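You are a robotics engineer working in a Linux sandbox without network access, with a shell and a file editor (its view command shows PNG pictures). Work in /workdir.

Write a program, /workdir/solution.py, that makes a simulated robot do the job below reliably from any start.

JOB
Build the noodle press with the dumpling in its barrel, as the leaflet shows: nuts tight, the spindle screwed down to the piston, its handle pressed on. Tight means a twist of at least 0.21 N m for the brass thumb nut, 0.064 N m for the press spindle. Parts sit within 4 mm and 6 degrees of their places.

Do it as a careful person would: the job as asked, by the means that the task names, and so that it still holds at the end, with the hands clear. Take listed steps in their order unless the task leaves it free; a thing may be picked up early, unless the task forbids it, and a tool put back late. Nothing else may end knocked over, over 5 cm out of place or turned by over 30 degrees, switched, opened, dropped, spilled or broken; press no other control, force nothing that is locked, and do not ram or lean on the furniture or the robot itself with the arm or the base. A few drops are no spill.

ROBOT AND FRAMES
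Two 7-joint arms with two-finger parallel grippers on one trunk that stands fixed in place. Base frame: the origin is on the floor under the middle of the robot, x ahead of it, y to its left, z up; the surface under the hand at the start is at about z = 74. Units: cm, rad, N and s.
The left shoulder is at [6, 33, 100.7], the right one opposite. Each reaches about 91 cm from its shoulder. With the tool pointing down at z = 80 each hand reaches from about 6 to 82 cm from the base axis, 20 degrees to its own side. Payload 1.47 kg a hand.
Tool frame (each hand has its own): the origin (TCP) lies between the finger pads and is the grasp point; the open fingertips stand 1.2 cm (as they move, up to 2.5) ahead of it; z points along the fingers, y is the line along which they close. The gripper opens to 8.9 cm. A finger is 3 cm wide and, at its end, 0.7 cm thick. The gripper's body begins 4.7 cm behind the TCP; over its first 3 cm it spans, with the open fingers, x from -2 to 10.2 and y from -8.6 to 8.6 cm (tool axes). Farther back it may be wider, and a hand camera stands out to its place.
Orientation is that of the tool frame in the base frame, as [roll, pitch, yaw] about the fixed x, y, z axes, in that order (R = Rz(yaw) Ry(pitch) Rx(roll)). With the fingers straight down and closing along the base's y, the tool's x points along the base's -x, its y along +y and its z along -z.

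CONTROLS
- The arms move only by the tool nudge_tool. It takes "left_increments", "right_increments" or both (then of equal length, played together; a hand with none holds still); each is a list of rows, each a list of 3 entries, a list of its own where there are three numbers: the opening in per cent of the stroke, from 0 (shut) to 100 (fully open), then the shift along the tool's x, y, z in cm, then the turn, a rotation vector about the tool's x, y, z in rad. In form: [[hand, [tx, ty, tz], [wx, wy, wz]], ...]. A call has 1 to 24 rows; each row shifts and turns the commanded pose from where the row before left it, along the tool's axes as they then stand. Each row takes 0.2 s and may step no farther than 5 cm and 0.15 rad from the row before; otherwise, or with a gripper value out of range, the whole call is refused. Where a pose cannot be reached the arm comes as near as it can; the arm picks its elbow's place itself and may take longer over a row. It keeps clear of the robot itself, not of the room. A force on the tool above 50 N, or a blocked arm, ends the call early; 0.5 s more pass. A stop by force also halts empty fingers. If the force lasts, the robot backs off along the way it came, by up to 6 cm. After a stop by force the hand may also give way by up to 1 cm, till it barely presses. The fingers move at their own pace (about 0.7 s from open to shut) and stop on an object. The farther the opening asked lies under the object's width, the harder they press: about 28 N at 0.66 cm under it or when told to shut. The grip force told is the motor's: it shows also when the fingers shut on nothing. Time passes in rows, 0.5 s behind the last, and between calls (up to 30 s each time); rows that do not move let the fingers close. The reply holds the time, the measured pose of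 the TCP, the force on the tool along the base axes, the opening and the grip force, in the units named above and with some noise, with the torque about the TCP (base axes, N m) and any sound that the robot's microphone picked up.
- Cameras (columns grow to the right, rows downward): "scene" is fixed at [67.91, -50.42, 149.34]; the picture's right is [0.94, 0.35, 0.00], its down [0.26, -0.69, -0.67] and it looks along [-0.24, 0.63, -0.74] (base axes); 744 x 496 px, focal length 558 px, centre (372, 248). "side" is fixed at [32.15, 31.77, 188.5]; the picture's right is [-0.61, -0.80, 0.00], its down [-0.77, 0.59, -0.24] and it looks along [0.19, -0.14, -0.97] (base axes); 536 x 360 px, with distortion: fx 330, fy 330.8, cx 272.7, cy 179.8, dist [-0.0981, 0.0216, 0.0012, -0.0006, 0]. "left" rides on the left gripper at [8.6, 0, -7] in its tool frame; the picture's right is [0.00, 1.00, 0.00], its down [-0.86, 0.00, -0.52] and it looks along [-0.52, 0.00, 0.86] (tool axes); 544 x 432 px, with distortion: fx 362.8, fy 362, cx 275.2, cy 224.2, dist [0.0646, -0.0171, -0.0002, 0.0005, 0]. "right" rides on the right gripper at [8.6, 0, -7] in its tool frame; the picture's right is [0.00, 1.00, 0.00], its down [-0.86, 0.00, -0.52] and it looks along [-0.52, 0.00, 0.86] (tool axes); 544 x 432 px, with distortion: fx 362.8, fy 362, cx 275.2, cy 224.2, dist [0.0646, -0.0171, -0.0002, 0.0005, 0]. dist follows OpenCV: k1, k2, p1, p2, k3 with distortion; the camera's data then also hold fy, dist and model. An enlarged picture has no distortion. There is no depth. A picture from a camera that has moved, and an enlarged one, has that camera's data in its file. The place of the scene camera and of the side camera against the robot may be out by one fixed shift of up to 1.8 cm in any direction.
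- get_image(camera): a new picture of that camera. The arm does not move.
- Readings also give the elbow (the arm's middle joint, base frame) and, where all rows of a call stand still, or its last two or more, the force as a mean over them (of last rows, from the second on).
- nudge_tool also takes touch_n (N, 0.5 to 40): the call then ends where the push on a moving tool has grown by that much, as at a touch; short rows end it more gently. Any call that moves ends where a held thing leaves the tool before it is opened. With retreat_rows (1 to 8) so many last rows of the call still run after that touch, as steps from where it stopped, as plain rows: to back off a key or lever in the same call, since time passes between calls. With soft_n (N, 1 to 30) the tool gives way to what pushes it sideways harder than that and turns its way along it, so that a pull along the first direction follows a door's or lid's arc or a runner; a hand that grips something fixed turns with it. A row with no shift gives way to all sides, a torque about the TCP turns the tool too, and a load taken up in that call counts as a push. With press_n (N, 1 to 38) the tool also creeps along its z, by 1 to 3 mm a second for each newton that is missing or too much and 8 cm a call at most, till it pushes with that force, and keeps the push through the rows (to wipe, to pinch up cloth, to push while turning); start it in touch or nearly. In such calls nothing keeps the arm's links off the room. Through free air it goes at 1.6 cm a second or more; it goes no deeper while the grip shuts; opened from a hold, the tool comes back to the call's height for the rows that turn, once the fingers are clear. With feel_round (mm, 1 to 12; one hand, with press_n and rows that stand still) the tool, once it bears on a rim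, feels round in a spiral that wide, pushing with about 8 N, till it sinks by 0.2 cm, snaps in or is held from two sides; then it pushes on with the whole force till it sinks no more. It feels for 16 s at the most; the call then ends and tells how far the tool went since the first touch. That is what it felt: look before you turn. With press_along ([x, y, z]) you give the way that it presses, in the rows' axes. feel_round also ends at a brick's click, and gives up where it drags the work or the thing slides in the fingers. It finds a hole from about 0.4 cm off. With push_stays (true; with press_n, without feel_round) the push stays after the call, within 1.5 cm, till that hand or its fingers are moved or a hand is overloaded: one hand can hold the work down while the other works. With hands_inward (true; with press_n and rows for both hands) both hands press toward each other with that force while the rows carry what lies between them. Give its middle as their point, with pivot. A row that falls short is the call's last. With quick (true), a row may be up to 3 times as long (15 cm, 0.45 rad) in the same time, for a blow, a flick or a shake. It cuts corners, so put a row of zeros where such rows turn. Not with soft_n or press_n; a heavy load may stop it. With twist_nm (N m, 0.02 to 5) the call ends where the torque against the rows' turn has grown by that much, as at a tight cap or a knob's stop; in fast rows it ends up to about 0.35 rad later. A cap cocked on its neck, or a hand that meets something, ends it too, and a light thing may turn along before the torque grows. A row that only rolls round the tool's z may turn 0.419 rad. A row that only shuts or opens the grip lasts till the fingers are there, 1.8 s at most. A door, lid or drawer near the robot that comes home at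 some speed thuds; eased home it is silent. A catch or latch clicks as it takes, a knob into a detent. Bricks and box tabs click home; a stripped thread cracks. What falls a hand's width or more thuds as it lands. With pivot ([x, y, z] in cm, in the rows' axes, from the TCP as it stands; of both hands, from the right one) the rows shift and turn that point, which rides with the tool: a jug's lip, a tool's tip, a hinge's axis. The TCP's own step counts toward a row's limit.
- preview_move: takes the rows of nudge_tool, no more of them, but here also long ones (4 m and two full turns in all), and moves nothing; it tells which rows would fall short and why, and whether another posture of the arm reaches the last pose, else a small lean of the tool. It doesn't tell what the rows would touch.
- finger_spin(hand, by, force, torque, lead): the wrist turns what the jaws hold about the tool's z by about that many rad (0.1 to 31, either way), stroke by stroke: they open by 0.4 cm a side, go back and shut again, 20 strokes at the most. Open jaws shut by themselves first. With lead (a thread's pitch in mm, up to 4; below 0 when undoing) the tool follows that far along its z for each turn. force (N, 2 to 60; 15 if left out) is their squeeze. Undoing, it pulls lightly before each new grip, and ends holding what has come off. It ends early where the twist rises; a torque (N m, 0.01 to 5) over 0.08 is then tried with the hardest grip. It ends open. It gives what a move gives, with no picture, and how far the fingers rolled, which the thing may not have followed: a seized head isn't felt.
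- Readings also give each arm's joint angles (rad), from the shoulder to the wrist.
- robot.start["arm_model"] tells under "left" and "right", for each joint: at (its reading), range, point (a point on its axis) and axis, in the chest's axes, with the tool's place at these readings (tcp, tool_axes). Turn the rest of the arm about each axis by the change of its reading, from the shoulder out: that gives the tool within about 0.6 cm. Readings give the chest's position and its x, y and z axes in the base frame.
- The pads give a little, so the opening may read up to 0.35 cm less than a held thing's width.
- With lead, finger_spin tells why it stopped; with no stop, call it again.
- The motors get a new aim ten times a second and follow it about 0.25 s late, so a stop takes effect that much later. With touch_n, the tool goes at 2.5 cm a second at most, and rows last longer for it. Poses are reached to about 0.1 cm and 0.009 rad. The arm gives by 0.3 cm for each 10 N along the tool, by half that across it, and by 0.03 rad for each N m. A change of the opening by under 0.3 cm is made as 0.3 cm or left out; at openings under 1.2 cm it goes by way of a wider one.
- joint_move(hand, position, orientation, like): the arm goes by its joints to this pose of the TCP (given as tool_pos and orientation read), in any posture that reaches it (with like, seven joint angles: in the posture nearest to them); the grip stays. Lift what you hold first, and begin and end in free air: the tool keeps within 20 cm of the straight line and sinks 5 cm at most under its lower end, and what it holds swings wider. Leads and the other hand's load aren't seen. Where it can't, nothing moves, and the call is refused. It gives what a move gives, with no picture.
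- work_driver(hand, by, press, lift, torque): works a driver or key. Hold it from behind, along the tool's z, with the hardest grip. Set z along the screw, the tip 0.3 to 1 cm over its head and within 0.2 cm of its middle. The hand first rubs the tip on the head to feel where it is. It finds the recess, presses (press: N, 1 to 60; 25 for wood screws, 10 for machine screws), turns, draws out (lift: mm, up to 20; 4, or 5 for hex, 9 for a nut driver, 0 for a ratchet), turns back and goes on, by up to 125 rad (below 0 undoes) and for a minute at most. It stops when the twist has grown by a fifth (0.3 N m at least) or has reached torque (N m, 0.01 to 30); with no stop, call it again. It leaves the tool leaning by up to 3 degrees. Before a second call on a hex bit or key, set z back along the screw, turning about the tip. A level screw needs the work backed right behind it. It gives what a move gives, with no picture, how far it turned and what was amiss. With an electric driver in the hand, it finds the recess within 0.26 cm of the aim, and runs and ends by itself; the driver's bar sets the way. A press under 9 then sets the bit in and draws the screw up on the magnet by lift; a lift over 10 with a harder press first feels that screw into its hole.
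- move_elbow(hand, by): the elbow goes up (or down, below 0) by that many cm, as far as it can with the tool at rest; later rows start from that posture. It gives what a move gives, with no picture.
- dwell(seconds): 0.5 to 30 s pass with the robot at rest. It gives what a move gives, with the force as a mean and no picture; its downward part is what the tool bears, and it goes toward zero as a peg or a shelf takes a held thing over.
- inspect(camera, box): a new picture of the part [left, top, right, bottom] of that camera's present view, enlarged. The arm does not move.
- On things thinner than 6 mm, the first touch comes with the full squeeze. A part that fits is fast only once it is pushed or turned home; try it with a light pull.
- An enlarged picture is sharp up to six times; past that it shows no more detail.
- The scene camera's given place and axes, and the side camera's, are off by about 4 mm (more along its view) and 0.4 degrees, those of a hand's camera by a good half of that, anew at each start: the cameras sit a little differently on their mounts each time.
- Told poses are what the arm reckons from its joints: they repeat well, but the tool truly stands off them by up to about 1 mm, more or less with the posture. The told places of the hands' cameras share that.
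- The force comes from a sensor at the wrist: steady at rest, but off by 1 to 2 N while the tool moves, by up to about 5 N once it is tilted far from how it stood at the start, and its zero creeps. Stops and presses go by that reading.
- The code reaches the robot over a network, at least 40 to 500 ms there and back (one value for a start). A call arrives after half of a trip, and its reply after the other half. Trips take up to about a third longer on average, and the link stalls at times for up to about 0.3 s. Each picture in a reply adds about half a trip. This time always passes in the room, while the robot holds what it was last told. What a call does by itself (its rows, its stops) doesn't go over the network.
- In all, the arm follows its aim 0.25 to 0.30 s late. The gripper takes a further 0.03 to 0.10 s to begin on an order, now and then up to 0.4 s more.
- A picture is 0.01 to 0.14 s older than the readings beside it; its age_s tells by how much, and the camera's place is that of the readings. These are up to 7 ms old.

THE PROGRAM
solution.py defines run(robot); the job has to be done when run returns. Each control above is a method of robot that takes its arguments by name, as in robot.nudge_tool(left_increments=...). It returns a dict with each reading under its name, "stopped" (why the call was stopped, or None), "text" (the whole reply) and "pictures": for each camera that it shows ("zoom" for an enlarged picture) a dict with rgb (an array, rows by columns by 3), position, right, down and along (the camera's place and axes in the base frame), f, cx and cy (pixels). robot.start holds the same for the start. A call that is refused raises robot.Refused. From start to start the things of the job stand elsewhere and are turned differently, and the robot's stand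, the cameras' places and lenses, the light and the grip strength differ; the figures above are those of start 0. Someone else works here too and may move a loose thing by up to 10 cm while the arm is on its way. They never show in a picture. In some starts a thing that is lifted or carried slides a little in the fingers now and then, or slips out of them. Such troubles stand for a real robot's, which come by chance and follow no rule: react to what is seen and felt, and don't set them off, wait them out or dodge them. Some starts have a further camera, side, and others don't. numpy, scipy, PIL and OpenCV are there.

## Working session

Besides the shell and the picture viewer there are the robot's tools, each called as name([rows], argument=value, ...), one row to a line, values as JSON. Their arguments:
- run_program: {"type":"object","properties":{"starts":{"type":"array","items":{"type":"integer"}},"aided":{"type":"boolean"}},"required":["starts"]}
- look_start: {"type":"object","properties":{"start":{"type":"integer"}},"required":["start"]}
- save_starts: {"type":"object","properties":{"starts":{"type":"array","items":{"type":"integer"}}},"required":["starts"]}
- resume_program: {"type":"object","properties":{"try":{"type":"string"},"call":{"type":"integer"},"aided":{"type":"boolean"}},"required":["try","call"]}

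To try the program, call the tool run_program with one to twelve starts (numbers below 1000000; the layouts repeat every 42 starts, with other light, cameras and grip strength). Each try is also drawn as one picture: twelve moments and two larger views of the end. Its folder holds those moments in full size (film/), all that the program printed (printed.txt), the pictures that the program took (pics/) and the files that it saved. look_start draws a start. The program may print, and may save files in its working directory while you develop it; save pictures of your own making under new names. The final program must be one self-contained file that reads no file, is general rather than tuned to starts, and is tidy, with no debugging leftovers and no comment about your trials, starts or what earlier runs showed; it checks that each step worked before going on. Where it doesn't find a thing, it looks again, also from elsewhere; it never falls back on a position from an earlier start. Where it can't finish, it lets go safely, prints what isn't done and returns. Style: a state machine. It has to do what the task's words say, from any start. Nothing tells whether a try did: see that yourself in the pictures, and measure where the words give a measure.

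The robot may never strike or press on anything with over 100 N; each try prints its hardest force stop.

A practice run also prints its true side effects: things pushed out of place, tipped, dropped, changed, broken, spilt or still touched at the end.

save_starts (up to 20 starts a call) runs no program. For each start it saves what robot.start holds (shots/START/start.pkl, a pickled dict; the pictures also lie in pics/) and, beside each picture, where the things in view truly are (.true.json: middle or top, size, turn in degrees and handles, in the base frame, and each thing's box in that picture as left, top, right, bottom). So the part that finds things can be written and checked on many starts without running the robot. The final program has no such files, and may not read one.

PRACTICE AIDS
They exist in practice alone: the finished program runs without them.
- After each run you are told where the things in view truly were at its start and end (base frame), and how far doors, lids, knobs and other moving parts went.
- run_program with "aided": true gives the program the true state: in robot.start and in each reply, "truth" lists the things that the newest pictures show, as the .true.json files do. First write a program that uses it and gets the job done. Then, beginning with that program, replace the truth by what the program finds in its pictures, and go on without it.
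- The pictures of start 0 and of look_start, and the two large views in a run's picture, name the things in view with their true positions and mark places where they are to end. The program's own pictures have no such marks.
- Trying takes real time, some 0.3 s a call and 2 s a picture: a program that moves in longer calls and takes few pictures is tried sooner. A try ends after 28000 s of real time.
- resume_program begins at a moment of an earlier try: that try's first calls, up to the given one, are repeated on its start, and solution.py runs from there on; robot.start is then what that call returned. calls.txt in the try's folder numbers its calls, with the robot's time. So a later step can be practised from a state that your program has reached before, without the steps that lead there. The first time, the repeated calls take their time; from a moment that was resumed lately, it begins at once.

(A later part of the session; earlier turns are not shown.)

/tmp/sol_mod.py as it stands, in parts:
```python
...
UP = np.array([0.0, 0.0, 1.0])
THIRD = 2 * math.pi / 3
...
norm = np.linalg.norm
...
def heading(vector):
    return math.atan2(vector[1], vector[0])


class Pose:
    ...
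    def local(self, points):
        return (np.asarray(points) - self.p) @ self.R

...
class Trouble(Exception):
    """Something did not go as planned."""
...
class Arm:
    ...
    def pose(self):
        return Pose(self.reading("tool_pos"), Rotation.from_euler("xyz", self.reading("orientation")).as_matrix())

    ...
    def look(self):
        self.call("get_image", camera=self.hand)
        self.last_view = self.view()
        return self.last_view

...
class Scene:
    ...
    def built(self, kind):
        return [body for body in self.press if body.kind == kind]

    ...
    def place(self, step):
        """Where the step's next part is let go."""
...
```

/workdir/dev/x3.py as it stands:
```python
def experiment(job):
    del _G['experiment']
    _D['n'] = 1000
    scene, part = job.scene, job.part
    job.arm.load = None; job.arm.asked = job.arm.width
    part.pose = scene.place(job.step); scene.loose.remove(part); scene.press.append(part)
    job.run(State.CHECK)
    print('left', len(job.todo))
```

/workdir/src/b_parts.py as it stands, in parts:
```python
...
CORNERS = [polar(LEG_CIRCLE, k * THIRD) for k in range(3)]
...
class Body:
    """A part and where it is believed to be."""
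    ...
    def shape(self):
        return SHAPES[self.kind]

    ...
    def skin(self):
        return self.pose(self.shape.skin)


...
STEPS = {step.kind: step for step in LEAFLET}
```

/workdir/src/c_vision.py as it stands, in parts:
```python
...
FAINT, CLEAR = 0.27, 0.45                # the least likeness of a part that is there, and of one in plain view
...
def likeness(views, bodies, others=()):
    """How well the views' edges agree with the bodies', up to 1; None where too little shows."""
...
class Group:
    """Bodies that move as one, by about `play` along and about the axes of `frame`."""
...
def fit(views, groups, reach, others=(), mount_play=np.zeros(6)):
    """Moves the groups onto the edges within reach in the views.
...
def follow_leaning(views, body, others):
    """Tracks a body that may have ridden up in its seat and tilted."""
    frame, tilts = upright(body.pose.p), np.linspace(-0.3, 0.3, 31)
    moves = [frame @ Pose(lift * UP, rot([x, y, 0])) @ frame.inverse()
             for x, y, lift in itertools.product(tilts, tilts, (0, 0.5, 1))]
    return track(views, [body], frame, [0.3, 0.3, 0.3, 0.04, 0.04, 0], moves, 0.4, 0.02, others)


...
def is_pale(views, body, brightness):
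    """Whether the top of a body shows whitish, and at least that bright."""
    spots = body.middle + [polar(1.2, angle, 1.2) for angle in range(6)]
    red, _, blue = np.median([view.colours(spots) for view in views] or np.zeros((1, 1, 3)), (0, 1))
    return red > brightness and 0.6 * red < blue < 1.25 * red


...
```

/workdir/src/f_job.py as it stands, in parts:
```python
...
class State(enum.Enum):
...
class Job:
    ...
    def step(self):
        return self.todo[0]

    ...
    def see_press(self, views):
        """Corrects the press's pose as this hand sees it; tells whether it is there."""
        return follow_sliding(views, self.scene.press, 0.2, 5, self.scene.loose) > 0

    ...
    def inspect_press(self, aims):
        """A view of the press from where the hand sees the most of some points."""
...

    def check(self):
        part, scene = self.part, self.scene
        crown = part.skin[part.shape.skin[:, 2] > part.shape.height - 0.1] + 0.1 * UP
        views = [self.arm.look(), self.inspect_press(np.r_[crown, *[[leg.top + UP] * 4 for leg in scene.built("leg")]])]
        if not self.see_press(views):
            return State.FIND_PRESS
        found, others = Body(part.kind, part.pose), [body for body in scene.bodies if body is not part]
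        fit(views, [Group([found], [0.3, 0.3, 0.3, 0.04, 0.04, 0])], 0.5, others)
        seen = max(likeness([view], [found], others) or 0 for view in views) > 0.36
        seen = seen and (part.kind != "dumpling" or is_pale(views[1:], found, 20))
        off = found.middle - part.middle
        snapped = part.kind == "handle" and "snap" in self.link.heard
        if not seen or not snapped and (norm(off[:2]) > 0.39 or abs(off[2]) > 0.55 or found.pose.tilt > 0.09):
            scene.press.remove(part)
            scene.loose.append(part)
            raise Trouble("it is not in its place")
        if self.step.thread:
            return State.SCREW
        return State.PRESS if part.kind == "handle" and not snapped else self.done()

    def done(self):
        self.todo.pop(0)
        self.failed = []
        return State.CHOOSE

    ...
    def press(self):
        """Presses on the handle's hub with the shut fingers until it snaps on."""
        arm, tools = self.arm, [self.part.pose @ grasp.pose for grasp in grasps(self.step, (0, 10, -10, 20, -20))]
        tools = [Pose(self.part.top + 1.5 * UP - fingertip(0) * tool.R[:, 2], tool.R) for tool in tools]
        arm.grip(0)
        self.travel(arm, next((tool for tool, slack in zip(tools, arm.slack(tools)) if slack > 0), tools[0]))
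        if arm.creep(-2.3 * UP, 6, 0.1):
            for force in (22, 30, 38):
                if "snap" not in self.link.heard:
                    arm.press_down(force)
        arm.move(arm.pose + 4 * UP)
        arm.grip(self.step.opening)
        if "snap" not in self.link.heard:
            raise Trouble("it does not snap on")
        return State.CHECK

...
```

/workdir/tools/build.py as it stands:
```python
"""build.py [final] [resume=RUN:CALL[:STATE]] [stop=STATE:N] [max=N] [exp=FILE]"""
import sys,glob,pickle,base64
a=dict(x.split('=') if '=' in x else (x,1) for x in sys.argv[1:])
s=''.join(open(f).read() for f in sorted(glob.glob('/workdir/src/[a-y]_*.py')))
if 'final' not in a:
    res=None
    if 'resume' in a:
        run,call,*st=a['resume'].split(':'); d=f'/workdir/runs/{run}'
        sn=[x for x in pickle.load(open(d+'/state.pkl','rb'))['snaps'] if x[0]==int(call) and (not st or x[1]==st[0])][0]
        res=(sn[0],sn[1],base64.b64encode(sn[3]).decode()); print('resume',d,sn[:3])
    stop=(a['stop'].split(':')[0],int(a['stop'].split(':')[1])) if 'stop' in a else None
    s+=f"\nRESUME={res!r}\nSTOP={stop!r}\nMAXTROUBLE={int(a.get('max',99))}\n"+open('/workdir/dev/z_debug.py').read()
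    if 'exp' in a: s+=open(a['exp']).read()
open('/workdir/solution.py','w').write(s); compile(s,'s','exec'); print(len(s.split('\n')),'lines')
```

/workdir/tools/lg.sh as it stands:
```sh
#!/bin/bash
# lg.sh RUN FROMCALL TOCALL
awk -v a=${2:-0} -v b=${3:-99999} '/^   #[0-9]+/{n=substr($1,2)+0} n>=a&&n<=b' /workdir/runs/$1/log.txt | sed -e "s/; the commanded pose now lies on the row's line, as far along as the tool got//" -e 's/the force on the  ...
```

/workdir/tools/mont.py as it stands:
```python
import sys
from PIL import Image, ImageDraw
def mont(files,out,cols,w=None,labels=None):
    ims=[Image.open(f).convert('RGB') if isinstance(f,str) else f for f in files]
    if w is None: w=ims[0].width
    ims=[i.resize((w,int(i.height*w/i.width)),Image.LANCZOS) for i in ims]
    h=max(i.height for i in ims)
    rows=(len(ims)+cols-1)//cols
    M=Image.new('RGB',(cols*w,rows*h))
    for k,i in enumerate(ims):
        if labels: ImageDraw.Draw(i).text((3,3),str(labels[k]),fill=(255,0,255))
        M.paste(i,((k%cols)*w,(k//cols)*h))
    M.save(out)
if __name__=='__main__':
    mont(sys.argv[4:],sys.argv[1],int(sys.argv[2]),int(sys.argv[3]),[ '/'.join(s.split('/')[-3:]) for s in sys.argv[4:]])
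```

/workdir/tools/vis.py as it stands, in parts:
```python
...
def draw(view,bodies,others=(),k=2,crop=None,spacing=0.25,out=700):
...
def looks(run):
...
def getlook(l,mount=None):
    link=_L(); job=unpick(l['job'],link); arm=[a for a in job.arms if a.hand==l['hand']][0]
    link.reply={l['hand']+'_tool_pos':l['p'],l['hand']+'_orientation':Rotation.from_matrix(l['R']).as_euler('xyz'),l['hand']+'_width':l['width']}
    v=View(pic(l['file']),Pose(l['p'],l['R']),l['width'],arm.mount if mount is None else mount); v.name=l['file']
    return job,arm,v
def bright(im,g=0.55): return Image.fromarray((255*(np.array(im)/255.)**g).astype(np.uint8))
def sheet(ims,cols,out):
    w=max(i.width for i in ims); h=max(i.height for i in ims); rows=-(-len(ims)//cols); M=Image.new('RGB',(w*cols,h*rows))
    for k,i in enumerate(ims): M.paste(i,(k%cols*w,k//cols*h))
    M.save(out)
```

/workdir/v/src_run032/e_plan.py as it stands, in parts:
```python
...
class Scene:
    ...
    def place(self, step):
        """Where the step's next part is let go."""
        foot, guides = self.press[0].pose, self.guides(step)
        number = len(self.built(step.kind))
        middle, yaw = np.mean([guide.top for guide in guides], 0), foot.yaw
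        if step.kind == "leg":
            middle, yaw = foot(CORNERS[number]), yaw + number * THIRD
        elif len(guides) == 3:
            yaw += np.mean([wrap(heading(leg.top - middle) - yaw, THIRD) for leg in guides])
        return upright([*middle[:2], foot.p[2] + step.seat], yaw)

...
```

resume_program(try="034_start16", call=107, aided=true)

```text
start 16: the program ran to its end; ended at 229 s after 4 calls; force stops 0; side effects: none; picture: runs/035_start16/film.png
truly, at the start (base frame, cm): cast iron press foot middle [59.1, 20.2, 75.6], turned -91.0 degrees; catch dish middle [50.7, 40.0, 75.2], turned -90.0 degrees; three-cornered plate middle [52.0, 60.5, 74.8], turned -90.0 degrees; three-armed yoke middle [67.5, 60.5, 75.4], turned -90.0 degrees; press leg middle [72.2, 1.5, 84.4], turned -90.0 degrees; brass sleeve middle [62.7, 1.5, 79.1], turned -90.0 degrees; press leg middle [72.2, -6.0, 84.4], turned -90.0 degrees; brass sleeve middle [62.7, -6.0, 79.1], turned -90.0 degrees; press leg middle [72.2, -13.5, 84.4], turned -90.0 degrees; brass sleeve middle [62.7, -13.5, 79.1], turned -90.0 degrees; holed die cup middle [61.7, 39.0, 75.6], turned -90.0 degrees; press barrel middle [62.7, -23.0, 77.5], turned -90.0 degrees; rice dumpling middle [48.7, -23.0, 76.1], turned -90.0 degrees; press piston middle [54.2, -13.5, 77.0], turned -90.0 degrees; brass thumb nut middle [47.2, 1.5, 75.1], turned -90.0 degrees; brass thumb nut middle [47.2, -6.0, 75.1], turned -90.0 degrees
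truly, at the end (base frame, cm): cast iron press foot middle [58.9, 20.3, 75.6], turned -91.0 degrees; catch dish middle [58.8, 20.3, 76.2], turned -76.0 degrees; three-cornered plate middle [52.0, 60.5, 74.8], turned -90.0 degrees; three-armed yoke middle [67.5, 60.5, 75.4], turned -90.0 degrees; press leg middle [64.3, 19.9, 86.5], turned -91.0 degrees; brass sleeve middle [62.7, 1.5, 79.1], turned -90.0 degrees; press leg middle [72.2, -6.0, 84.4], turned -90.0 degrees; brass sleeve middle [62.7, -6.0, 79.1], turned -90.0 degrees; press leg middle [72.2, -13.5, 84.4], turned -90.0 degrees; brass sleeve middle [62.7, -13.5, 79.1], turned -90.0 degrees; holed die cup middle [61.7, 39.0, 75.6], turned -90.0 degrees; press barrel middle [62.7, -23.0, 77.5], turned -90.0 degrees; rice dumpling middle [48.7, -23.0, 76.1], turned -90.0 degrees; press piston middle [54.2, -13.5, 77.0], turned -90.0 degrees; brass thumb nut middle [47.2, 1.5, 75.1], turned -90.0 degrees; brass thumb nut middle [47.2, -6.0, 75.1], turned -90.0 degrees
The noodle press is built.
left 16
```

```bash
cd /workdir; cut -c1-260 runs/035_start16/log.txt; ls runs/035_start16/pics; python3 - <<'EOF'
import sys; sys.path.insert(0,'tools')
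from vis import *
L=looks('035_start16'); ims=[]
for n,l in L.items():
    job,arm,v=getlook(l); ims.append(bright(draw(v,job.scene.press,k=1.5)))
sheet(ims,2,'/tmp/a.png')
EOF
```

```text
CHECK leg call 1000 t 222 
   #1001 [222.2] L get_i   p[ 64.33  21.35 102.63] f[-0.3  0.1  0.3] t[-0.02 -0.04 -0.01] w4.53 g0.0 q[ 0.2   1.68 -0.41] 
      TRUE press leg [64.3, 19.9, 86.5] -91.0 11 [76.5, 96.4]
   #1002 [224.7] L nudge 7  p[ 62.87  20.69 109.46] f[-0.2  0.   0.2] t[-0.02  0.   -0.03] w4.53 g0.0 q[ 0.2   1.92 -0.  ] 
   #1003 [224.7] L get_i   p[ 62.87  20.69 109.46] f[-0.2  0.   0.2] t[-0.02  0.   -0.03] w4.53 g0.0 q[ 0.2   1.92 -0.  ] 
      TRUE press leg [64.3, 19.9, 86.5] -91.0 11 [76.5, 96.4]
      track foot+ d[-0.16  0.09 -0.  ] r[ 0.    0.   -0.04] -> [58.88 20.28 74.  ] yaw -1.4 like 0.68
      fit leg d[-0.12 -0.15 -0.  ] r[0.16 0.67 0.  ] -> [65.95 19.95 75.5 ] top [66.19 19.89 95.4 ] yaw -1.4 like 0.3
FINISH leg call 1003 t 225 
   #1004 [229.0] L nudge 13  p[ 43.85  58.99 109.99] f[0.  0.1 0.6] t[-0.01 -0.01  0.  ] w4.53 g0.0 q[-0.23  1.73  0.01] 
136_left.json
136_left.png
138_left.json
138_left.png
```

View /tmp/a.png

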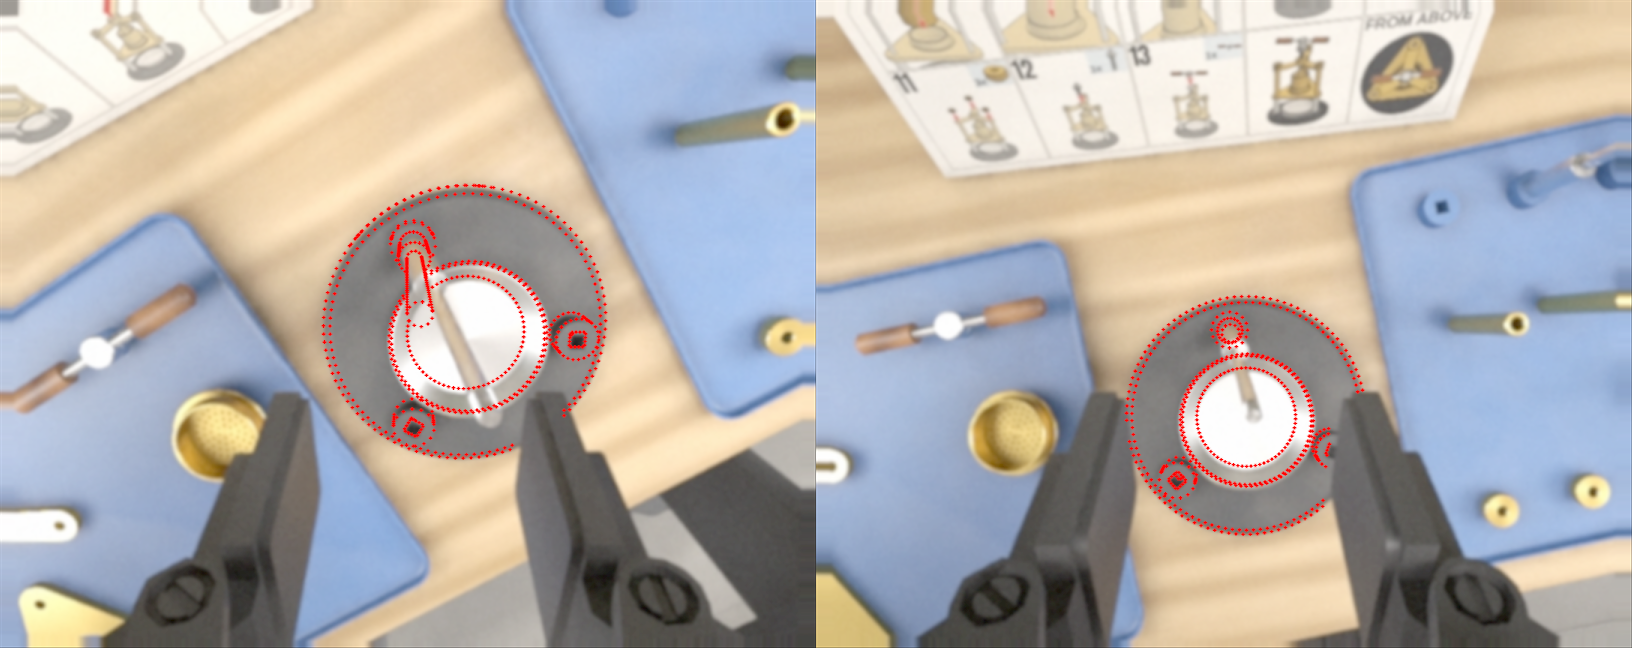

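```bash
cd /workdir; cat > /tmp/lg1.py <<'EOF'
import sys; sys.path.insert(0,'/workdir/tools')
from vis import *
for run in sys.argv[1:]:
    L=looks(run); ns=[n for n,l in L.items() if l['state']=='CHECK']
    for a,b in zip(ns[::2],ns[1::2]):
        job,arm,v2=getlook(L[b]); _,_,v1=getlook(L[a]); part=job.part; sc=job.scene
        if part.kind not in ('leg','dish'): continue
        V=[v1,v2]; job.see_press(V)
        if part.kind=='dish' or len(sc.built('leg'))<3:
            ghost=Body('leg',sc.place(STEPS['leg'])); t=follow_leaning(V,ghost,sc.bodies)
            g=f"ghost {t:.2f} tilt {ghost.pose.tilt:.2f}"
        else: g=''
        if part.kind=='dish': print(run,a,'dish',g); continue
        others=[o for o in sc.bodies if o is not part]
        f=Body(part.kind,part.pose); fit(V,[Group([f],[.3,.3,.3,.04,.04,0])],0.5,others)
        h=Body(part.kind,part.pose); t0=time.time(); t=follow_leaning(V,h,others)
        print(run,a,'fit',[round(likeness([v],[f],others) or 0,2) for v in V],f'tilt {f.pose.tilt:.3f}',(f.middle-part.middle).round(2),f'| lean {t:.2f} tilt {h.pose.tilt:.3f}',(h.middle-part.middle).round(2),g,f'{time.time()-t0:.1f}s')
EOF
(python3 /tmp/lg1.py 035_start16 032_start1 032_start10 032_start11 032_start12 032_start15 > /tmp/o1.txt 2>&1 &  python3 /tmp/lg1.py 032_start2 032_start31 032_start6 032_start8 032_start9 > /tmp/o2.txt 2>&1; wait); cat /tmp/o1.txt /tmp/o2.txt
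```

```text
035_start16 1001 fit [0.39, 0.2] tilt 0.012 [-0.01 -0.18 -0.  ] | lean 0.62 tilt 0.179 [-1.73 -0.15  0.84] ghost 0.00 tilt 0.00 0.3s
032_start1 45 dish ghost 0.00 tilt 0.00
032_start1 66 fit [0.66, 0.79] tilt 0.002 [0.03 0.02 0.02] | lean 0.73 tilt 0.003 [0.04 0.03 0.06] ghost 0.00 tilt 0.00 0.3s
032_start1 86 fit [0.66, 0.5] tilt 0.003 [-0.    0.01 -0.15] | lean 0.60 tilt 0.004 [ 0.    0.01 -0.21] ghost 0.00 tilt 0.00 0.3s
032_start1 109 fit [0.57, 0.47] tilt 0.004 [-0.03 -0.05 -0.06] | lean 0.53 tilt 0.005 [-0.04 -0.06 -0.1 ]  0.3s
032_start10 47 dish ghost 0.00 tilt 0.00
032_start10 67 fit [0.64, 0.65] tilt 0.006 [0.05 0.05 0.01] | lean 0.64 tilt 0.006 [0.05 0.05 0.01] ghost 0.00 tilt 0.00 0.3s
032_start10 87 fit [0.53, 0.46] tilt 0.002 [ 0.01 -0.02 -0.  ] | lean 0.49 tilt 0.002 [ 0.01 -0.02  0.01] ghost 0.00 tilt 0.00 0.3s
032_start10 107 fit [0.63, 0.56] tilt 0.001 [-0.01 -0.01 -0.04] | lean 0.59 tilt 0.001 [-0.01 -0.01 -0.06]  0.3s
032_start11 45 dish ghost 0.00 tilt 0.00
032_start11 66 fit [0.71, 0.4] tilt 0.001 [-0.01 -0.02 -0.02] | lean 0.73 tilt 0.009 [0.05 0.1  0.67] ghost 0.00 tilt 0.00 0.3s
032_start11 86 fit [0.62, 0.57] tilt 0.004 [-0.   -0.   -0.02] | lean 0.60 tilt 0.003 [-0.   -0.   -0.07] ghost 0.00 tilt 0.00 0.3s
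032_start11 109 fit [0.55, 0.57] tilt 0.007 [0.01 0.01 0.07] | lean 0.56 tilt 0.009 [0.02 0.02 0.13]  0.3s
032_start12 45 dish ghost 0.00 tilt 0.00
032_start12 97 fit [0.64, 0.83] tilt 0.004 [ 0.01 -0.   -0.07] | lean 0.74 tilt 0.004 [ 0.01 -0.   -0.09] ghost 0.00 tilt 0.00 0.2s
032_start12 117 fit [0.56, 0.62] tilt 0.006 [ 0.   -0.01 -0.02] | lean 0.59 tilt 0.006 [ 0.   -0.01 -0.04] ghost 0.41 tilt 0.21 0.3s
032_start12 146 fit [0.61, 0.55] tilt 0.003 [-0.01 -0.03  0.06] | lean 0.58 tilt 0.005 [-0.   -0.02  0.11]  0.3s
032_start15 60 dish ghost 0.00 tilt 0.00
032_start15 80 fit [0.68, 0.86] tilt 0.010 [ 0.02 -0.   -0.01] | lean 0.77 tilt 0.011 [ 0.02  0.01 -0.  ] ghost 0.00 tilt 0.00 0.3s
032_start15 101 fit [0.65, 0.67] tilt 0.011 [-0.01  0.02 -0.01] | lean 0.62 tilt 0.006 [ 0.04 -0.04  0.  ] ghost 0.00 tilt 0.00 0.3s
032_start15 126 fit [0.62, 0.51] tilt 0.003 [ 0.01 -0.01  0.05] | lean 0.57 tilt 0.004 [ 0.01 -0.    0.1 ]  0.3s
032_start2 46 dish ghost 0.00 tilt 0.00
032_start2 66 fit [0.73, 0.81] tilt 0.008 [ 0.   -0.    0.03] | lean 0.76 tilt 0.009 [0.   0.01 0.06] ghost 0.40 tilt 0.20 0.3s
032_start2 87 fit [0.55, 0.63] tilt 0.007 [-0.01 -0.02  0.1 ] | lean 0.59 tilt 0.007 [-0.01 -0.02  0.22] ghost 0.00 tilt 0.00 0.3s
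032_start2 111 fit [0.65, 0.45] tilt 0.002 [0.01 0.   0.06] | lean 0.55 tilt 0.003 [0.01 0.01 0.09]  0.3s
032_start31 45 dish ghost 0.00 tilt 0.00
032_start31 65 fit [0.7, 0.81] tilt 0.004 [ 0.01 -0.02 -0.06] | lean 0.75 tilt 0.004 [ 0.01 -0.01 -0.08] ghost 0.31 tilt 0.25 0.2s
032_start31 87 fit [0.59, 0.53] tilt 0.004 [-0.01  0.02 -0.02] | lean 0.57 tilt 0.004 [-0.01  0.03 -0.02] ghost 0.00 tilt 0.00 0.3s
032_start31 107 fit [0.53, 0.54] tilt 0.005 [-0.02 -0.03 -0.02] | lean 0.53 tilt 0.004 [-0.03 -0.03 -0.04]  0.3s
032_start6 45 dish ghost 0.00 tilt 0.00
032_start6 66 fit [0.59, 0.81] tilt 0.006 [-0.   -0.01 -0.17] | lean 0.72 tilt 0.014 [ 0.02  0.02 -0.09] ghost 0.00 tilt 0.00 0.3s
032_start6 86 fit [0.64, 0.55] tilt 0.003 [ 0.01  0.02 -0.  ] | lean 0.59 tilt 0.004 [0.01 0.02 0.01] ghost 0.00 tilt 0.00 0.3s
032_start6 107 fit [0.53, 0.67] tilt 0.003 [-0.07 -0.06 -0.15] | lean 0.60 tilt 0.004 [-0.09 -0.08 -0.21]  0.3s
032_start8 45 dish ghost 0.00 tilt 0.00
032_start8 65 fit [0.66, 0.85] tilt 0.004 [ 0.01 -0.    0.06] | lean 0.76 tilt 0.006 [ 0.02 -0.01  0.19] ghost 0.00 tilt 0.00 0.3s
032_start8 86 fit [0.66, 0.59] tilt 0.001 [-0.02  0.01 -0.02] | lean 0.62 tilt 0.001 [-0.02  0.01 -0.03] ghost 0.00 tilt 0.00 0.3s
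032_start8 106 fit [0.56, 0.64] tilt 0.004 [-0.04 -0.08 -0.08] | lean 0.59 tilt 0.002 [-0.07 -0.12 -0.12]  0.3s
032_start9 45 dish ghost 0.00 tilt 0.00
032_start9 65 fit [0.73, 0.52] tilt 0.004 [-0.01  0.01 -0.07] | lean 0.70 tilt 0.019 [ 0.07 -0.15  0.35] ghost 0.00 tilt 0.00 0.3s
032_start9 85 fit [0.63, 0.48] tilt 0.003 [ 0.   -0.01 -0.02] | lean 0.56 tilt 0.003 [ 0.   -0.01 -0.02] ghost 0.00 tilt 0.00 0.3s
032_start9 106 fit [0.57, 0.48] tilt 0.005 [0.01 0.   0.09] | lean 0.53 tilt 0.008 [0.03 0.03 0.18]  0.3s
```

```bash
cd /workdir; bash tools/lg.sh 032_start11 62 70 | cut -c1-220; bash tools/lg.sh 032_start9 62 68 | cut -c1-220 | grep -v "#"
```

```text
 #62 [158.8] R nudge 15 {touch_n: 5} p[61.99 9.94 92.72] f[0.3 0. -1.5] t[-0.01 0.01 0.01] w0.8 g27.2 q[0.66 1.25 -0.26] 
 #63 [163.2] R nudge 18 {touch_n: 14} p[62.1 10.11 92.08] f[-1. -1. 10.] t[-0.08 0.07 0.] w0.8 g27.9 q[0.65 1.25 -0.26] 
 gap -0.00
RELEASE leg call 63 t 163 
 #64 [165.4] R nudge 1 p[62.1 10.11 92.08] f[-0.1 0.1 0.3] t[-0.02 -0.03 0.] w3.0 g0.0 q[0.65 1.26 -0.26] 
 #65 [167.4] R nudge 6 p[60.96 7.96 99.45] f[0.2 0.1 -0.1] t[-0.02 0.01 0.] w3.0 g0.0 q[0.69 1.24 -0.29] 
CHECK leg call 65 t 167 
 TRUE press leg [62.2, 10.3, 85.4] 2.0 0 [75.5, 95.4]
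 #67 [169.9] R nudge 6 p[61.39 6.83 109.42] f[-0.1 0. 0.1] t[0.01 -0.04 -0.02] w3.0 g0.0 q[0.89 1.25 -0.69] 
 TRUE press leg [62.2, 10.3, 85.4] 2.0 0 [75.5, 95.4]
 track foot+ d[0. 0.01 -0.] r[0. 0. 0.12] -> [54.98 9.97 74.] yaw 1.8 like 0.76
 fit leg d[-0.01 -0.01 -0.02] r[0.07 -0.01 0.] -> [62.16 10.19 75.48] top [62.16 10.16 95.38] yaw 1.8 like 0.56
CHOOSE leg call 68 t 170 
REACH leg call 68 t 170 right lean 15 facing 330->330 
 #69 [172.5] R nudge 1 p[61.39 6.82 109.5] f[0. 0. -0.1] t[0.01 -0.02 0.] w3.0 g0.1 q[0.89 1.24 -0.69] 
 #70 [176.9] R nudge 18 p[65.09 -14.75 102.3] f[0.1 0.1 0.1] t[0. 0. 0.] w3.0 g0.2 q[0.36 1.46 1.05] 
 gap -0.01
RELEASE leg call 62 t 167 
CHECK leg call 64 t 170 
 TRUE press leg [53.4, 20.0, 85.4] -90.0 0 [75.5, 95.4]
 TRUE press leg [53.4, 20.0, 85.4] -90.0 0 [75.5, 95.4]
 track foot+ d[0.01 0.01 -0.] r[0. 0. -0.02] -> [46.32 19.98 74.] yaw -0.1 like 0.71
 fit leg d[-0.03 0.05 -0.07] r[0.23 0.1 0.] -> [53.49 20.01 75.43] top [53.53 19.93 95.32] yaw -0.1 like 0.62
CHOOSE leg call 67 t 174 
REACH leg call 67 t 174 left lean 0 facing 300->210 
```

```bash
cd /workdir; cat > /tmp/lg2.py <<'EOF'
import sys; sys.path.insert(0,'/workdir/tools')
from vis import *
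for run in sys.argv[1:]:
    L=looks(run); ns=[n for n,l in L.items() if l['state']=='CHECK']; out=[]
    for a,b in list(zip(ns[::2],ns[1::2]))[:6]:
        job,arm,v2=getlook(L[b]); _,_,v1=getlook(L[a]); part=job.part; sc=job.scene
        if part.kind!='leg': continue
        V=[v1,v2]; job.see_press(V)
        for leg in sc.built('leg')[:-1]:
            h=Body('leg',leg.pose); t=follow_leaning(V,h,[o for o in sc.bodies if o is not leg]); out.append(f'{t:.2f}/{h.pose.tilt:.3f}')
    print(run,*out)
EOF
(python3 /tmp/lg2.py 032_start1 032_start10 032_start11 032_start12 032_start15 030_start3 030_start7 > /tmp/o1.txt 2>&1 &  python3 /tmp/lg2.py 032_start2 032_start31 032_start6 032_start8 032_start9 030_start31 031_start13 > /tmp/o2.txt 2>&1; wait); cat /tmp/o1.txt /tmp/o2.txt
```

```text
032_start1 0.52/0.004 0.52/0.001 0.37/0.003
032_start10 0.44/0.012 0.53/0.005 0.49/0.009
032_start11 0.54/0.005 0.48/0.006 0.67/0.012
032_start12 0.51/0.005 0.45/0.004 0.57/0.004
032_start15 0.55/0.003 0.54/0.002 0.45/0.010
030_start3 0.54/0.005 0.45/0.005 0.52/0.004
030_start7 0.56/0.010 0.43/0.005 0.52/0.003
032_start2 0.50/0.005 0.51/0.005 0.44/0.006
032_start31 0.42/0.042 0.56/0.007 0.62/0.003
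032_start6 0.52/0.000 0.49/0.002 0.68/0.005
032_start8 0.55/0.003 0.48/0.004 0.50/0.018
032_start9 0.51/0.006 0.50/0.007 0.48/0.004
030_start31
Traceback (most recent call last):
  File "/tmp/lg2.py", line 4, in <module>
    L=looks(run); ns=[n for n,l in L.items() if l['state']=='CHECK']; out=[]
  File "/workdir/tools/vis.py", line 72, in looks
    L=pickle.load(open(d+'/state.pkl','rb'))['looks']
                  ~~~~^^^^^^^^^^^^^^^^^^^^^
FileNotFoundError: [Errno 2] No such file or directory: '/workdir/runs/031_start13/state.pkl'
```

```bash
cd /workdir; python3 - <<'EOF'
def sub(f,a,b,n=1):
    s=open(f).read(); assert s.count(a)>=1,(f,a); assert n!=1 or s.count(a)==1,(f,a,s.count(a)); open(f,'w').write(s.replace(a,b))
B='src/b_parts.py'; F='src/f_job.py'; C='src/c_vision.py'; E='src/e_plan.py'
s=open(F).read()
a=s.index('    def check(self):'); b=s.index('    def done(self):')
s=s[:a]+'''    def is_snapped(self):
        return self.part.kind == "handle" and "snap" in self.link.heard

    def is_in_place(self, body, views):
        """Whether the views show a part upright in its place; of an earlier leg, nothing to the contrary."""
        found, others = Body(body.kind, body.pose), [other for other in self.scene.bodies if other is not body]
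        if body.kind == "leg":
            seen = follow_leaning(views, found, others)
            return (seen > 0 and found.pose.tilt < 0.09) or (seen < CLEAR and body is not self.part)
        fit(views, [Group([found], [0.3, 0.3, 0.3, 0.04, 0.04, 0])], 0.5, others)
        if max(likeness([view], [found], others) or 0 for view in views) < 0.36:
            return False
        if body.kind == "dumpling" and not is_pale(views[1:], found, 20):
            return False
        off = found.middle - body.middle
        return self.is_snapped() or (norm(off[:2]) < 0.39 and abs(off[2]) < 0.55 and found.pose.tilt < 0.09)

    def check(self):
        part, scene, legs = self.part, self.scene, self.scene.built("leg")
        crown = part.skin[part.shape.skin[:, 2] > part.shape.height - 0.1] + 0.1 * UP
        views = [self.arm.look(), self.inspect_press(np.r_[crown, *[[leg.top + UP] * 4 for leg in legs]])]
        if not self.see_press(views):
            return State.FIND_PRESS
        for body in legs[::-1] if part.kind == "leg" else [part]:
            if not self.is_in_place(body, views):
                self.part = body
                scene.press.remove(body)
                scene.loose.append(body)
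                raise Trouble("it is not in its place")
        if self.step.thread:
            return State.SCREW
        return State.PRESS if part.kind == "handle" and not self.is_snapped() else self.done()

'''+s[b:]
s=s.replace('''                if "snap" not in self.link.heard:
                    arm.press_down''','''                if not self.is_snapped():
                    arm.press_down''').replace('''        if "snap" not in self.link.heard:
            raise''','''        if not self.is_snapped():
            raise''')
open(F,'w').write(s)
sub(E,'''        number = len(self.built(step.kind))
        middle, yaw = np.mean([guide.top for guide in guides], 0), foot.yaw
        if step.kind == "leg":
            middle, yaw = foot(CORNERS[number]), yaw + number * THIRD
''','''        middle, yaw = np.mean([guide.top for guide in guides], 0), foot.yaw
        if step.kind == "leg":
            taken = [round(heading(foot.local(leg.pose.p)) / THIRD) % 3 for leg in self.built("leg")]
            socket = min({0, 1, 2}.difference(taken))
            middle, yaw = foot(CORNERS[socket]), yaw + socket * THIRD
''')
EOF
grep -n "place(" src/f_job.py src/e_plan.py dev/z_debug.py; python3 tools/build.py resume=034_start16:69 exp=dev/x3.py stop=CHOOSE:16
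```

```text
src/f_job.py:246:        return self.part.pose.p[2] - self.scene.place(self.step).p[2]
src/f_job.py:250:        return self.plan.tool(self.scene.place(self.step) @ aside) + (self.step.entry + height) * UP
src/f_job.py:258:    def see_place(self, view):
src/f_job.py:272:        if not self.see_place(self.see_load()):
src/f_job.py:276:        if visible(scene.aims(self.step), view, scene.bodies).mean() > 0.2 and not self.see_place(view):
src/f_job.py:311:        part.pose = scene.place(self.step)
src/f_job.py:330:    def is_in_place(self, body, views):
src/f_job.py:351:            if not self.is_in_place(body, views):
src/f_job.py:453:        over = arm.load and norm((part.pose.p - scene.place(step).p)[:2]) < 1.5
src/f_job.py:499:        arm, step, place = self.arm, self.step, self.scene.place(self.step)
src/e_plan.py:48:    def place(self, step):
src/e_plan.py:63:        gaps = SHAPES[step.kind].distance((self.place(step) + step.entry * UP).local(points))
src/e_plan.py:208:    points, place = scene.obstacles(part, *scene.built("barrel")), scene.place(step)
resume /workdir/runs/034_start16 (69, 'SEAT', 'leg')
1780 lines
```

resume_program(try="034_start16", call=107, aided=true)

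```text
start 16: the program ran to its end; ended at 277 s after 31 calls; force stops 0; side effects: none; picture: runs/036_start16/film.png
truly, at the start (base frame, cm): cast iron press foot middle [59.1, 20.2, 75.6], turned -91.0 degrees; catch dish middle [50.7, 40.0, 75.2], turned -90.0 degrees; three-cornered plate middle [52.0, 60.5, 74.8], turned -90.0 degrees; three-armed yoke middle [67.5, 60.5, 75.4], turned -90.0 degrees; press leg middle [72.2, 1.5, 84.4], turned -90.0 degrees; brass sleeve middle [62.7, 1.5, 79.1], turned -90.0 degrees; press leg middle [72.2, -6.0, 84.4], turned -90.0 degrees; brass sleeve middle [62.7, -6.0, 79.1], turned -90.0 degrees; press leg middle [72.2, -13.5, 84.4], turned -90.0 degrees; brass sleeve middle [62.7, -13.5, 79.1], turned -90.0 degrees; holed die cup middle [61.7, 39.0, 75.6], turned -90.0 degrees; press barrel middle [62.7, -23.0, 77.5], turned -90.0 degrees; rice dumpling middle [48.7, -23.0, 76.1], turned -90.0 degrees; press piston middle [54.2, -13.5, 77.0], turned -90.0 degrees; brass thumb nut middle [47.2, 1.5, 75.1], turned -90.0 degrees; brass thumb nut middle [47.2, -6.0, 75.1], turned -90.0 degrees
truly, at the end (base frame, cm): cast iron press foot middle [58.9, 20.3, 75.6], turned -91.0 degrees; catch dish middle [58.8, 20.3, 76.2], turned -76.0 degrees; three-cornered plate middle [52.0, 60.5, 74.8], turned -90.0 degrees; three-armed yoke middle [67.5, 60.5, 75.4], turned -90.0 degrees; press leg middle [66.1, 20.1, 85.4], turned -91.0 degrees; brass sleeve middle [62.7, 1.5, 79.1], turned -90.0 degrees; press leg middle [72.2, -6.0, 84.4], turned -90.0 degrees; brass sleeve middle [62.7, -6.0, 79.1], turned -90.0 degrees; press leg middle [72.2, -13.5, 84.4], turned -90.0 degrees; brass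 sleeve middle [62.7, -13.5, 79.1], turned -90.0 degrees; holed die cup middle [61.7, 39.0, 75.6], turned -90.0 degrees; press barrel middle [62.7, -23.0, 77.5], turned -90.0 degrees; rice dumpling middle [48.7, -23.0, 76.1], turned -90.0 degrees; press piston middle [54.2, -13.5, 77.0], turned -90.0 degrees; brass thumb nut middle [47.2, 1.5, 75.1], turned -90.0 degrees; brass thumb nut middle [47.2, -6.0, 75.1], turned -90.0 degrees
  jump leg [0.1  0.04 0.92] in CHECK (call 1003)
  (call 1003, CHECK)
leg: it is not in its place
  jump leg [0.1  0.01 1.16] in SEARCH (call 1010)
The noodle press is built.
left 16
```

```bash
cd /workdir; cut -c1-200 runs/036_start16/log.txt | grep -v get_i | sed -n 5,60p; python3 tools/build.py resume=034_start19:77 exp=dev/x3.py stop=CHOOSE:16
```

```text
      track foot+ d[-0.15  0.08  0.  ] r[ 0.    0.   -0.13] -> [58.88 20.27 74.  ] yaw -1.5 like 0.68
      track leg d[0.1  0.04 0.92] r[  0.94 -10.84  -0.02] -> [66.18 20.11 76.42] yaw -1.5 like 0.63
TROUBLE it is not in its place
RECOVER leg call 1003 t 225 
SEARCH leg call 1003 t 225 
   #1004 [227.3] L nudge 1  p[ 62.88  20.73 109.4 ] f[-0.2  0.1  0.4] t[-0.03  0.01 -0.03] w8.83 g0.1 q[0.2  1.92 0.  ] 
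   #1005 [230.8] L nudge 14  p[ 70.27  26.67 105.18] f[-0.3 -0.1  0.6] t[-0.01 -0.04 -0.01] w8.83 g0.0 q[0.08 1.01 1.19] 
      TRUE press leg [64.3, 19.9, 86.5] -91.0 11 [76.5, 96.4]
   #1007 [235.9] L nudge 20  p[ 67.26  12.31 105.2 ] f[0.1 0.1 0.2] t[-0.02  0.01 -0.01] w8.83 g0.1 q[ 0.53  0.99 -1.03] 
      TRUE press leg [64.3, 19.9, 86.5] -91.0 11 [76.5, 96.4]
   #1009 [239.7] L nudge 14  p[ 62.85  20.76 103.97] f[-0.3  0.   0.6] t[-0.01  0.   -0.02] w8.83 g0.0 q[0.48 2.04 0.  ] 
      TRUE press leg [64.3, 19.9, 86.5] -91.0 11 [76.5, 96.4]
      track leg d[0.1  0.01 1.16] r[  0.92 -10.5   -0.02] -> [66.18 20.08 76.66] yaw -1.5 like 0.57
CHOOSE leg call 1010 t 240 
REACH leg call 1010 t 240 left lean 0 facing 345->345 
   #1011 [242.5] L nudge 1  p[ 62.86  20.74 103.98] f[-0.3 -0.1  0.6] t[ 0.    0.   -0.01] w3.01 g0.0 q[ 0.48  2.04 -0.  ] 
   #1012 [244.5] L nudge 6  p[ 61.68  19.68 104.17] f[-0.2  0.   0.4] t[-0.01 -0.02 -0.01] w3.01 g0.1 q[0.5  1.65 0.06] 
      TRUE press leg [64.3, 19.9, 86.5] -91.0 11 [76.5, 96.4]
      track leg d[-0.   -0.01  0.  ] r[0. 0. 0.] -> [66.18 20.07 76.66] yaw -1.5 like 0.64
   #1014 [246.2] L nudge 3  p[ 61.64  19.71 101.09] f[-0.1  0.2  0.5] t[-0.04  0.   -0.01] w3.01 g0.1 q[0.49 1.72 0.08] 
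      TRUE press leg [64.3, 19.9, 86.5] -91.0 11 [76.5, 96.4]
      track leg d[0.   0.04 0.  ] r[0. 0. 0.] -> [66.19 20.1  76.66] yaw -1.5 like 0.64
GRASP leg call 1015 t 246 
   #1016 [251.1] L nudge 19 {'touch_n': 7} p[63.29 19.85 92.67] f[0.  0.2 0.3] t[-0.04  0.01 -0.01] w3.01 g0.0 q[0.45 1.82 0.13] 
   #1017 [252.4] L nudge 1  p[63.29 19.86 92.68] f[0.1 0.4 0.5] t[-0.04  0.02 -0.02] w0.78 g27.3 q[0.45 1.82 0.13] 
   #1018 [254.2] L nudge 5  p[63.3  19.82 96.1 ] f[ 0.3  0.  -1. ] t[-0.01  0.09 -0.01] w0.78 g28.0 q[0.46 1.77 0.11] 
ALIGN leg call 1018 t 254 
   #1019 [255.7] L nudge 4  p[66.13 20.09 97.01] f[-0.2 -0.1 -1.2] t[ 0.01 -0.04  0.  ] w0.78 g28.2 q[0.44 1.35 0.06] 
      TRUE press leg [66.2, 20.1, 90.6] -91.0 2 [80.6, 100.6]
      track leg d[ 0.4  -0.05  0.01] r[-0.39 -1.28 -0.  ] -> [66.5  20.08 80.74] yaw -1.6 like 0.59
      track foot+ d[ 0.01  0.05 -0.  ] r[0.   0.   0.19] -> [58.89 20.32 74.  ] yaw -1.3 like 0.74
   #1021 [258.9] L nudge 9 {'touch_n': 7} p[66.05 20.14 94.38] f[ 0.   0.1 -1. ] t[-0.02 -0.01  0.  ] w0.78 g27.8 q[0.43 1.37 0.07] 
      TRUE press leg [65.9, 20.2, 87.9] -91.0 0 [78.0, 97.9]
      track leg d[ 0.01 -0.07  0.  ] r[-0.12 -0.18  0.  ] -> [66.03 20.21 78.11] yaw -1.1 like 0.61
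      track foot+ d[-0.01 -0.01 -0.  ] r[ 0.    0.   -0.08] -> [58.88 20.3  74.  ] yaw -1.4 like 0.73
SEAT leg call 1022 t 259 
   #1023 [260.8] L nudge 2 {'touch_n': 7} p[66.22 20.04 93.96] f[-0.3  0.1 -1. ] t[-0.02 -0.06  0.01] w0.78 g27.8 q[0.43 1.35 0.07] 
   #1024 [264.5] L nudge 15 {'touch_n': 5} p[66.16 20.06 92.44] f[-0.2  0.3 -0.7] t[-0.04 -0.04  0.01] w0.78 g28.5 q[0.46 1.39 0.08] 
   #1025 [267.2] L nudge 14 {'touch_n': 4} p[66.27 20.05 91.9 ] f[0.  0.2 0.9] t[-0.01 -0.08  0.01] w0.78 g27.8 q[0.46 1.39 0.08] stopped in row 10 (left hand): the force on the tool changed by as muc
      gap 0.13
RELEASE leg call 1025 t 267 
   #1026 [268.4] L nudge 1  p[66.15 20.06 91.89] f[-0.2  0.3  0.7] t[-0.04 -0.05  0.01] w3.01 g0.2 q[0.46 1.4  0.08] 
   #1027 [270.3] L nudge 6  p[ 66.29  20.04 100.62] f[0.  0.1 0.6] t[-0.02  0.    0.  ] w3.01 g0.0 q[0.46 1.17 0.06] 
CHECK leg call 1027 t 270 
      TRUE press leg [66.1, 20.1, 85.4] -91.0 0 [75.5, 95.4]
   #1029 [272.3] L nudge 5  p[ 66.24  20.12 109.86] f[-0.1  0.   0.6] t[ 0.    0.   -0.01] w3.01 g0.0 q[0.47 1.4  0.09] 
      TRUE press leg [66.1, 20.1, 85.4] -91.0 0 [75.5, 95.4]
      track foot+ d[ 0.02  0.01 -0.  ] r[0.   0.   0.04] -> [58.9  20.32 74.  ] yaw -1.4 like 0.73
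      track leg d[-0.02 -0.02  0.2 ] r[0.12 0.9  0.  ] -> [66.08 20.13 75.7 ] yaw -1.4 like 0.59
FINISH leg call 1030 t 272 
   #1031 [277.4] L nudge 14  p[ 43.9   59.01 109.88] f[-0.2  0.4  0.5] t[-0.05 -0.03  0.  ] w3.01 g0.1 q[ 0.01  1.73 -0.  ] 
resume /workdir/runs/034_start19 (77, 'SEAT', 'leg')
1780 lines
```

resume_program(try="034_start19", call=138, aided=true)

```text
start 19: the program ran to its end; ended at 270 s after 5 calls; force stops 0; side effects: none; picture: runs/037_start19/film.png
truly, at the start (base frame, cm): cast iron press foot middle [45.4, 24.6, 75.6], turned -90.0 degrees; catch dish middle [35.7, 45.0, 75.2], turned -90.0 degrees; three-cornered plate middle [37.0, 65.5, 74.8], turned -90.0 degrees; three-armed yoke middle [52.5, 65.5, 75.4], turned -90.0 degrees; press leg middle [57.2, 6.5, 84.4], turned -90.0 degrees; brass sleeve middle [47.7, 6.5, 79.1], turned -90.0 degrees; press leg middle [57.2, -1.0, 84.4], turned -90.0 degrees; brass sleeve middle [47.7, -1.0, 79.1], turned -90.0 degrees; press leg middle [57.2, -8.5, 84.4], turned -90.0 degrees; brass sleeve middle [47.7, -8.5, 79.1], turned -90.0 degrees; holed die cup middle [46.7, 44.0, 75.6], turned -90.0 degrees; press barrel middle [47.7, -18.0, 77.5], turned -90.0 degrees; rice dumpling middle [33.7, -18.0, 76.1], turned -90.0 degrees; press piston middle [39.2, -8.5, 77.0], turned -90.0 degrees; brass thumb nut middle [32.2, 6.5, 75.1], turned -90.0 degrees; brass thumb nut middle [32.2, -1.0, 75.1], turned -90.0 degrees
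truly, at the end (base frame, cm): cast iron press foot middle [45.4, 24.0, 75.6], turned -92.0 degrees; catch dish middle [45.6, 24.1, 76.2], turned 161.0 degrees; three-cornered plate middle [37.0, 65.5, 74.8], turned -90.0 degrees; three-armed yoke middle [52.5, 65.5, 75.4], turned -90.0 degrees; press leg middle [52.4, 24.9, 86.4], turned -1.0 degrees; brass sleeve middle [47.7, 6.5, 79.1], turned -90.0 degrees; press leg middle [57.2, -1.0, 84.4], turned -90.0 degrees; brass sleeve middle [47.7, -1.0, 79.1], turned -90.0 degrees; press leg middle [57.2, -8.5, 84.4], turned -90.0 degrees; brass sleeve middle [47.7, -8.5, 79.1], turned -90.0 degrees; holed die cup middle [46.7, 44.0, 75.6], turned -90.0 degrees; press barrel middle [47.7, -18.0, 77.5], turned -90.0 degrees; rice dumpling middle [33.7, -18.0, 76.1], turned -90.0 degrees; press piston middle [39.2, -8.5, 77.0], turned -90.0 degrees; brass thumb nut middle [32.2, 6.5, 75.1], turned -90.0 degrees; brass thumb nut middle [32.2, -1.0, 75.1], turned -90.0 degrees
  jump leg [-0.17 -0.25  1.03] in CHECK (call 1003)
The noodle press is built.
left 16
```

```bash
cd /workdir; cut -c1-200 runs/037_start19/log.txt; python3 - <<'EOF'
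import sys; sys.path.insert(0,'tools')
from vis import *
L=looks('037_start19'); ims=[]
for n,l in L.items():
    job,arm,v=getlook(l); ims.append(bright(draw(v,job.scene.press,k=1.5)))
sheet(ims,2,'/tmp/a.png')
EOF
```

```text
CHECK leg call 1000 t 263 
   #1001 [263.4] L get_i   p[ 52.71  24.75 100.45] f[-0.1  0.1  0.2] t[-0.02 -0.01  0.  ] w4.53 g0.0 q[0.2  1.94 0.61] 
      TRUE press leg [52.4, 24.9, 86.4] -1.0 7 [76.4, 96.4]
   #1002 [265.1] L nudge 5  p[ 55.81  26.57 109.44] f[-0.3 -0.1  0.1] t[ 0.01 -0.05  0.01] w4.53 g0.0 q[0.17 1.58 0.65] 
   #1003 [265.1] L get_i   p[ 55.81  26.57 109.44] f[-0.3 -0.1  0.1] t[ 0.01 -0.05  0.01] w4.53 g0.0 q[0.17 1.58 0.65] 
      TRUE press leg [52.4, 24.9, 86.4] -1.0 7 [76.4, 96.4]
      track foot+ d[ 0.15 -0.34  0.  ] r[0.  0.  0.7] -> [45.48 24.34 74.  ] yaw 0.3 like 0.66
      track leg d[-0.17 -0.25  1.03] r[-3.02  0.68 -0.01] -> [52.52 24.14 76.53] yaw 0.3 like 0.36
FINISH leg call 1003 t 265 
   #1004 [269.1] L nudge 11  p[ 43.72  58.95 109.87] f[-0.2  0.2  0.3] t[-0.03 -0.01  0.  ] w4.53 g0.1 q[-0.22  1.74  0.01] 
   #1005 [269.8] L nudge 1  p[ 43.98  59.02 110.04] f[-0.1  0.1 -0.1] t[-0.02 -0.01  0.01] w4.53 g0.0 q[-0.22  1.72  0.01] 
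```

View /tmp/a.png

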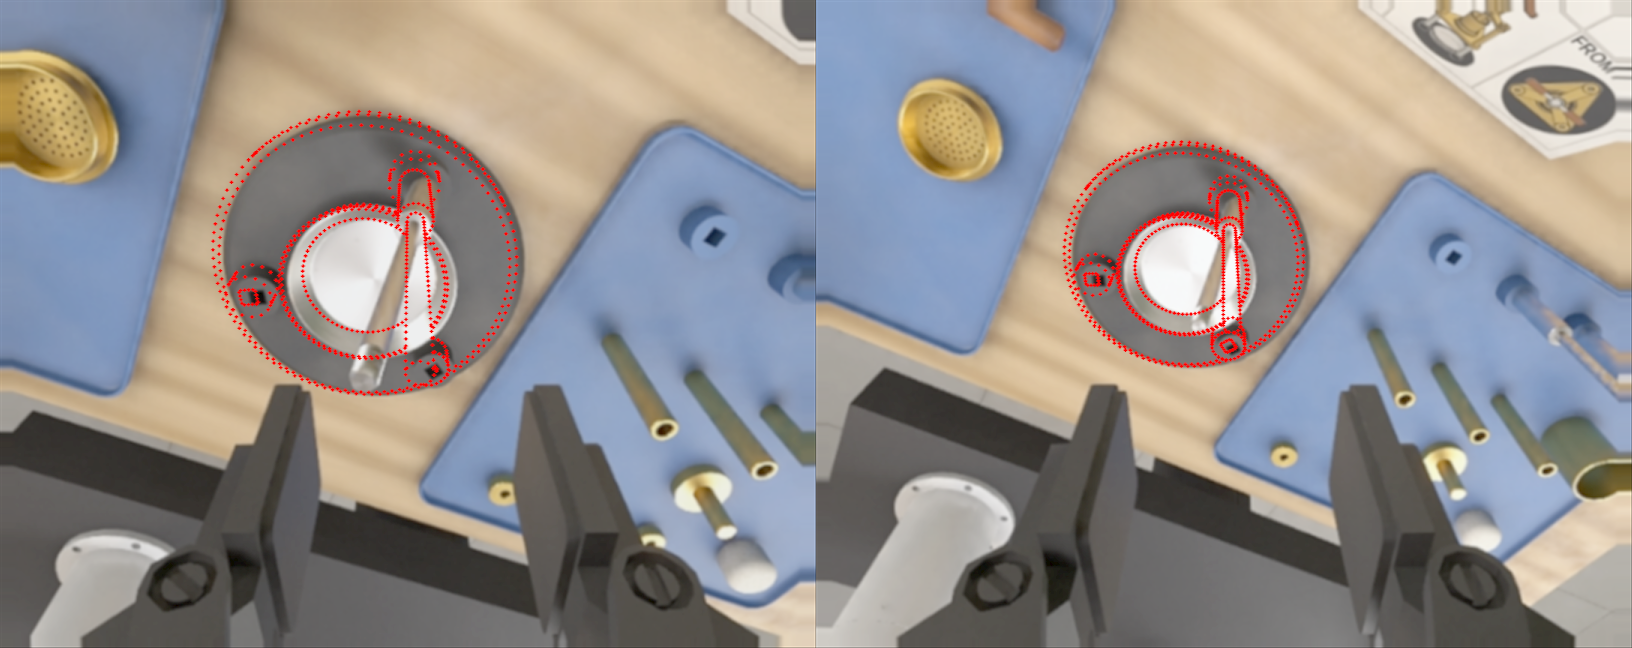

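```bash
cd /workdir; sed -i 's/return (seen > 0 and found.pose.tilt < 0.09) or (seen < CLEAR/return (seen > 0 and found.pose.tilt < 0.04) or (seen < CLEAR/' src/f_job.py; grep -n "seen > 0" src/f_job.py; python3 tools/build.py resume=034_start19:77 exp=dev/x3.py stop=CHOOSE:16
```

```text
335:            return (seen > 0 and found.pose.tilt < 0.04) or (seen < CLEAR and body is not self.part)
resume /workdir/runs/034_start19 (77, 'SEAT', 'leg')
1780 lines
```

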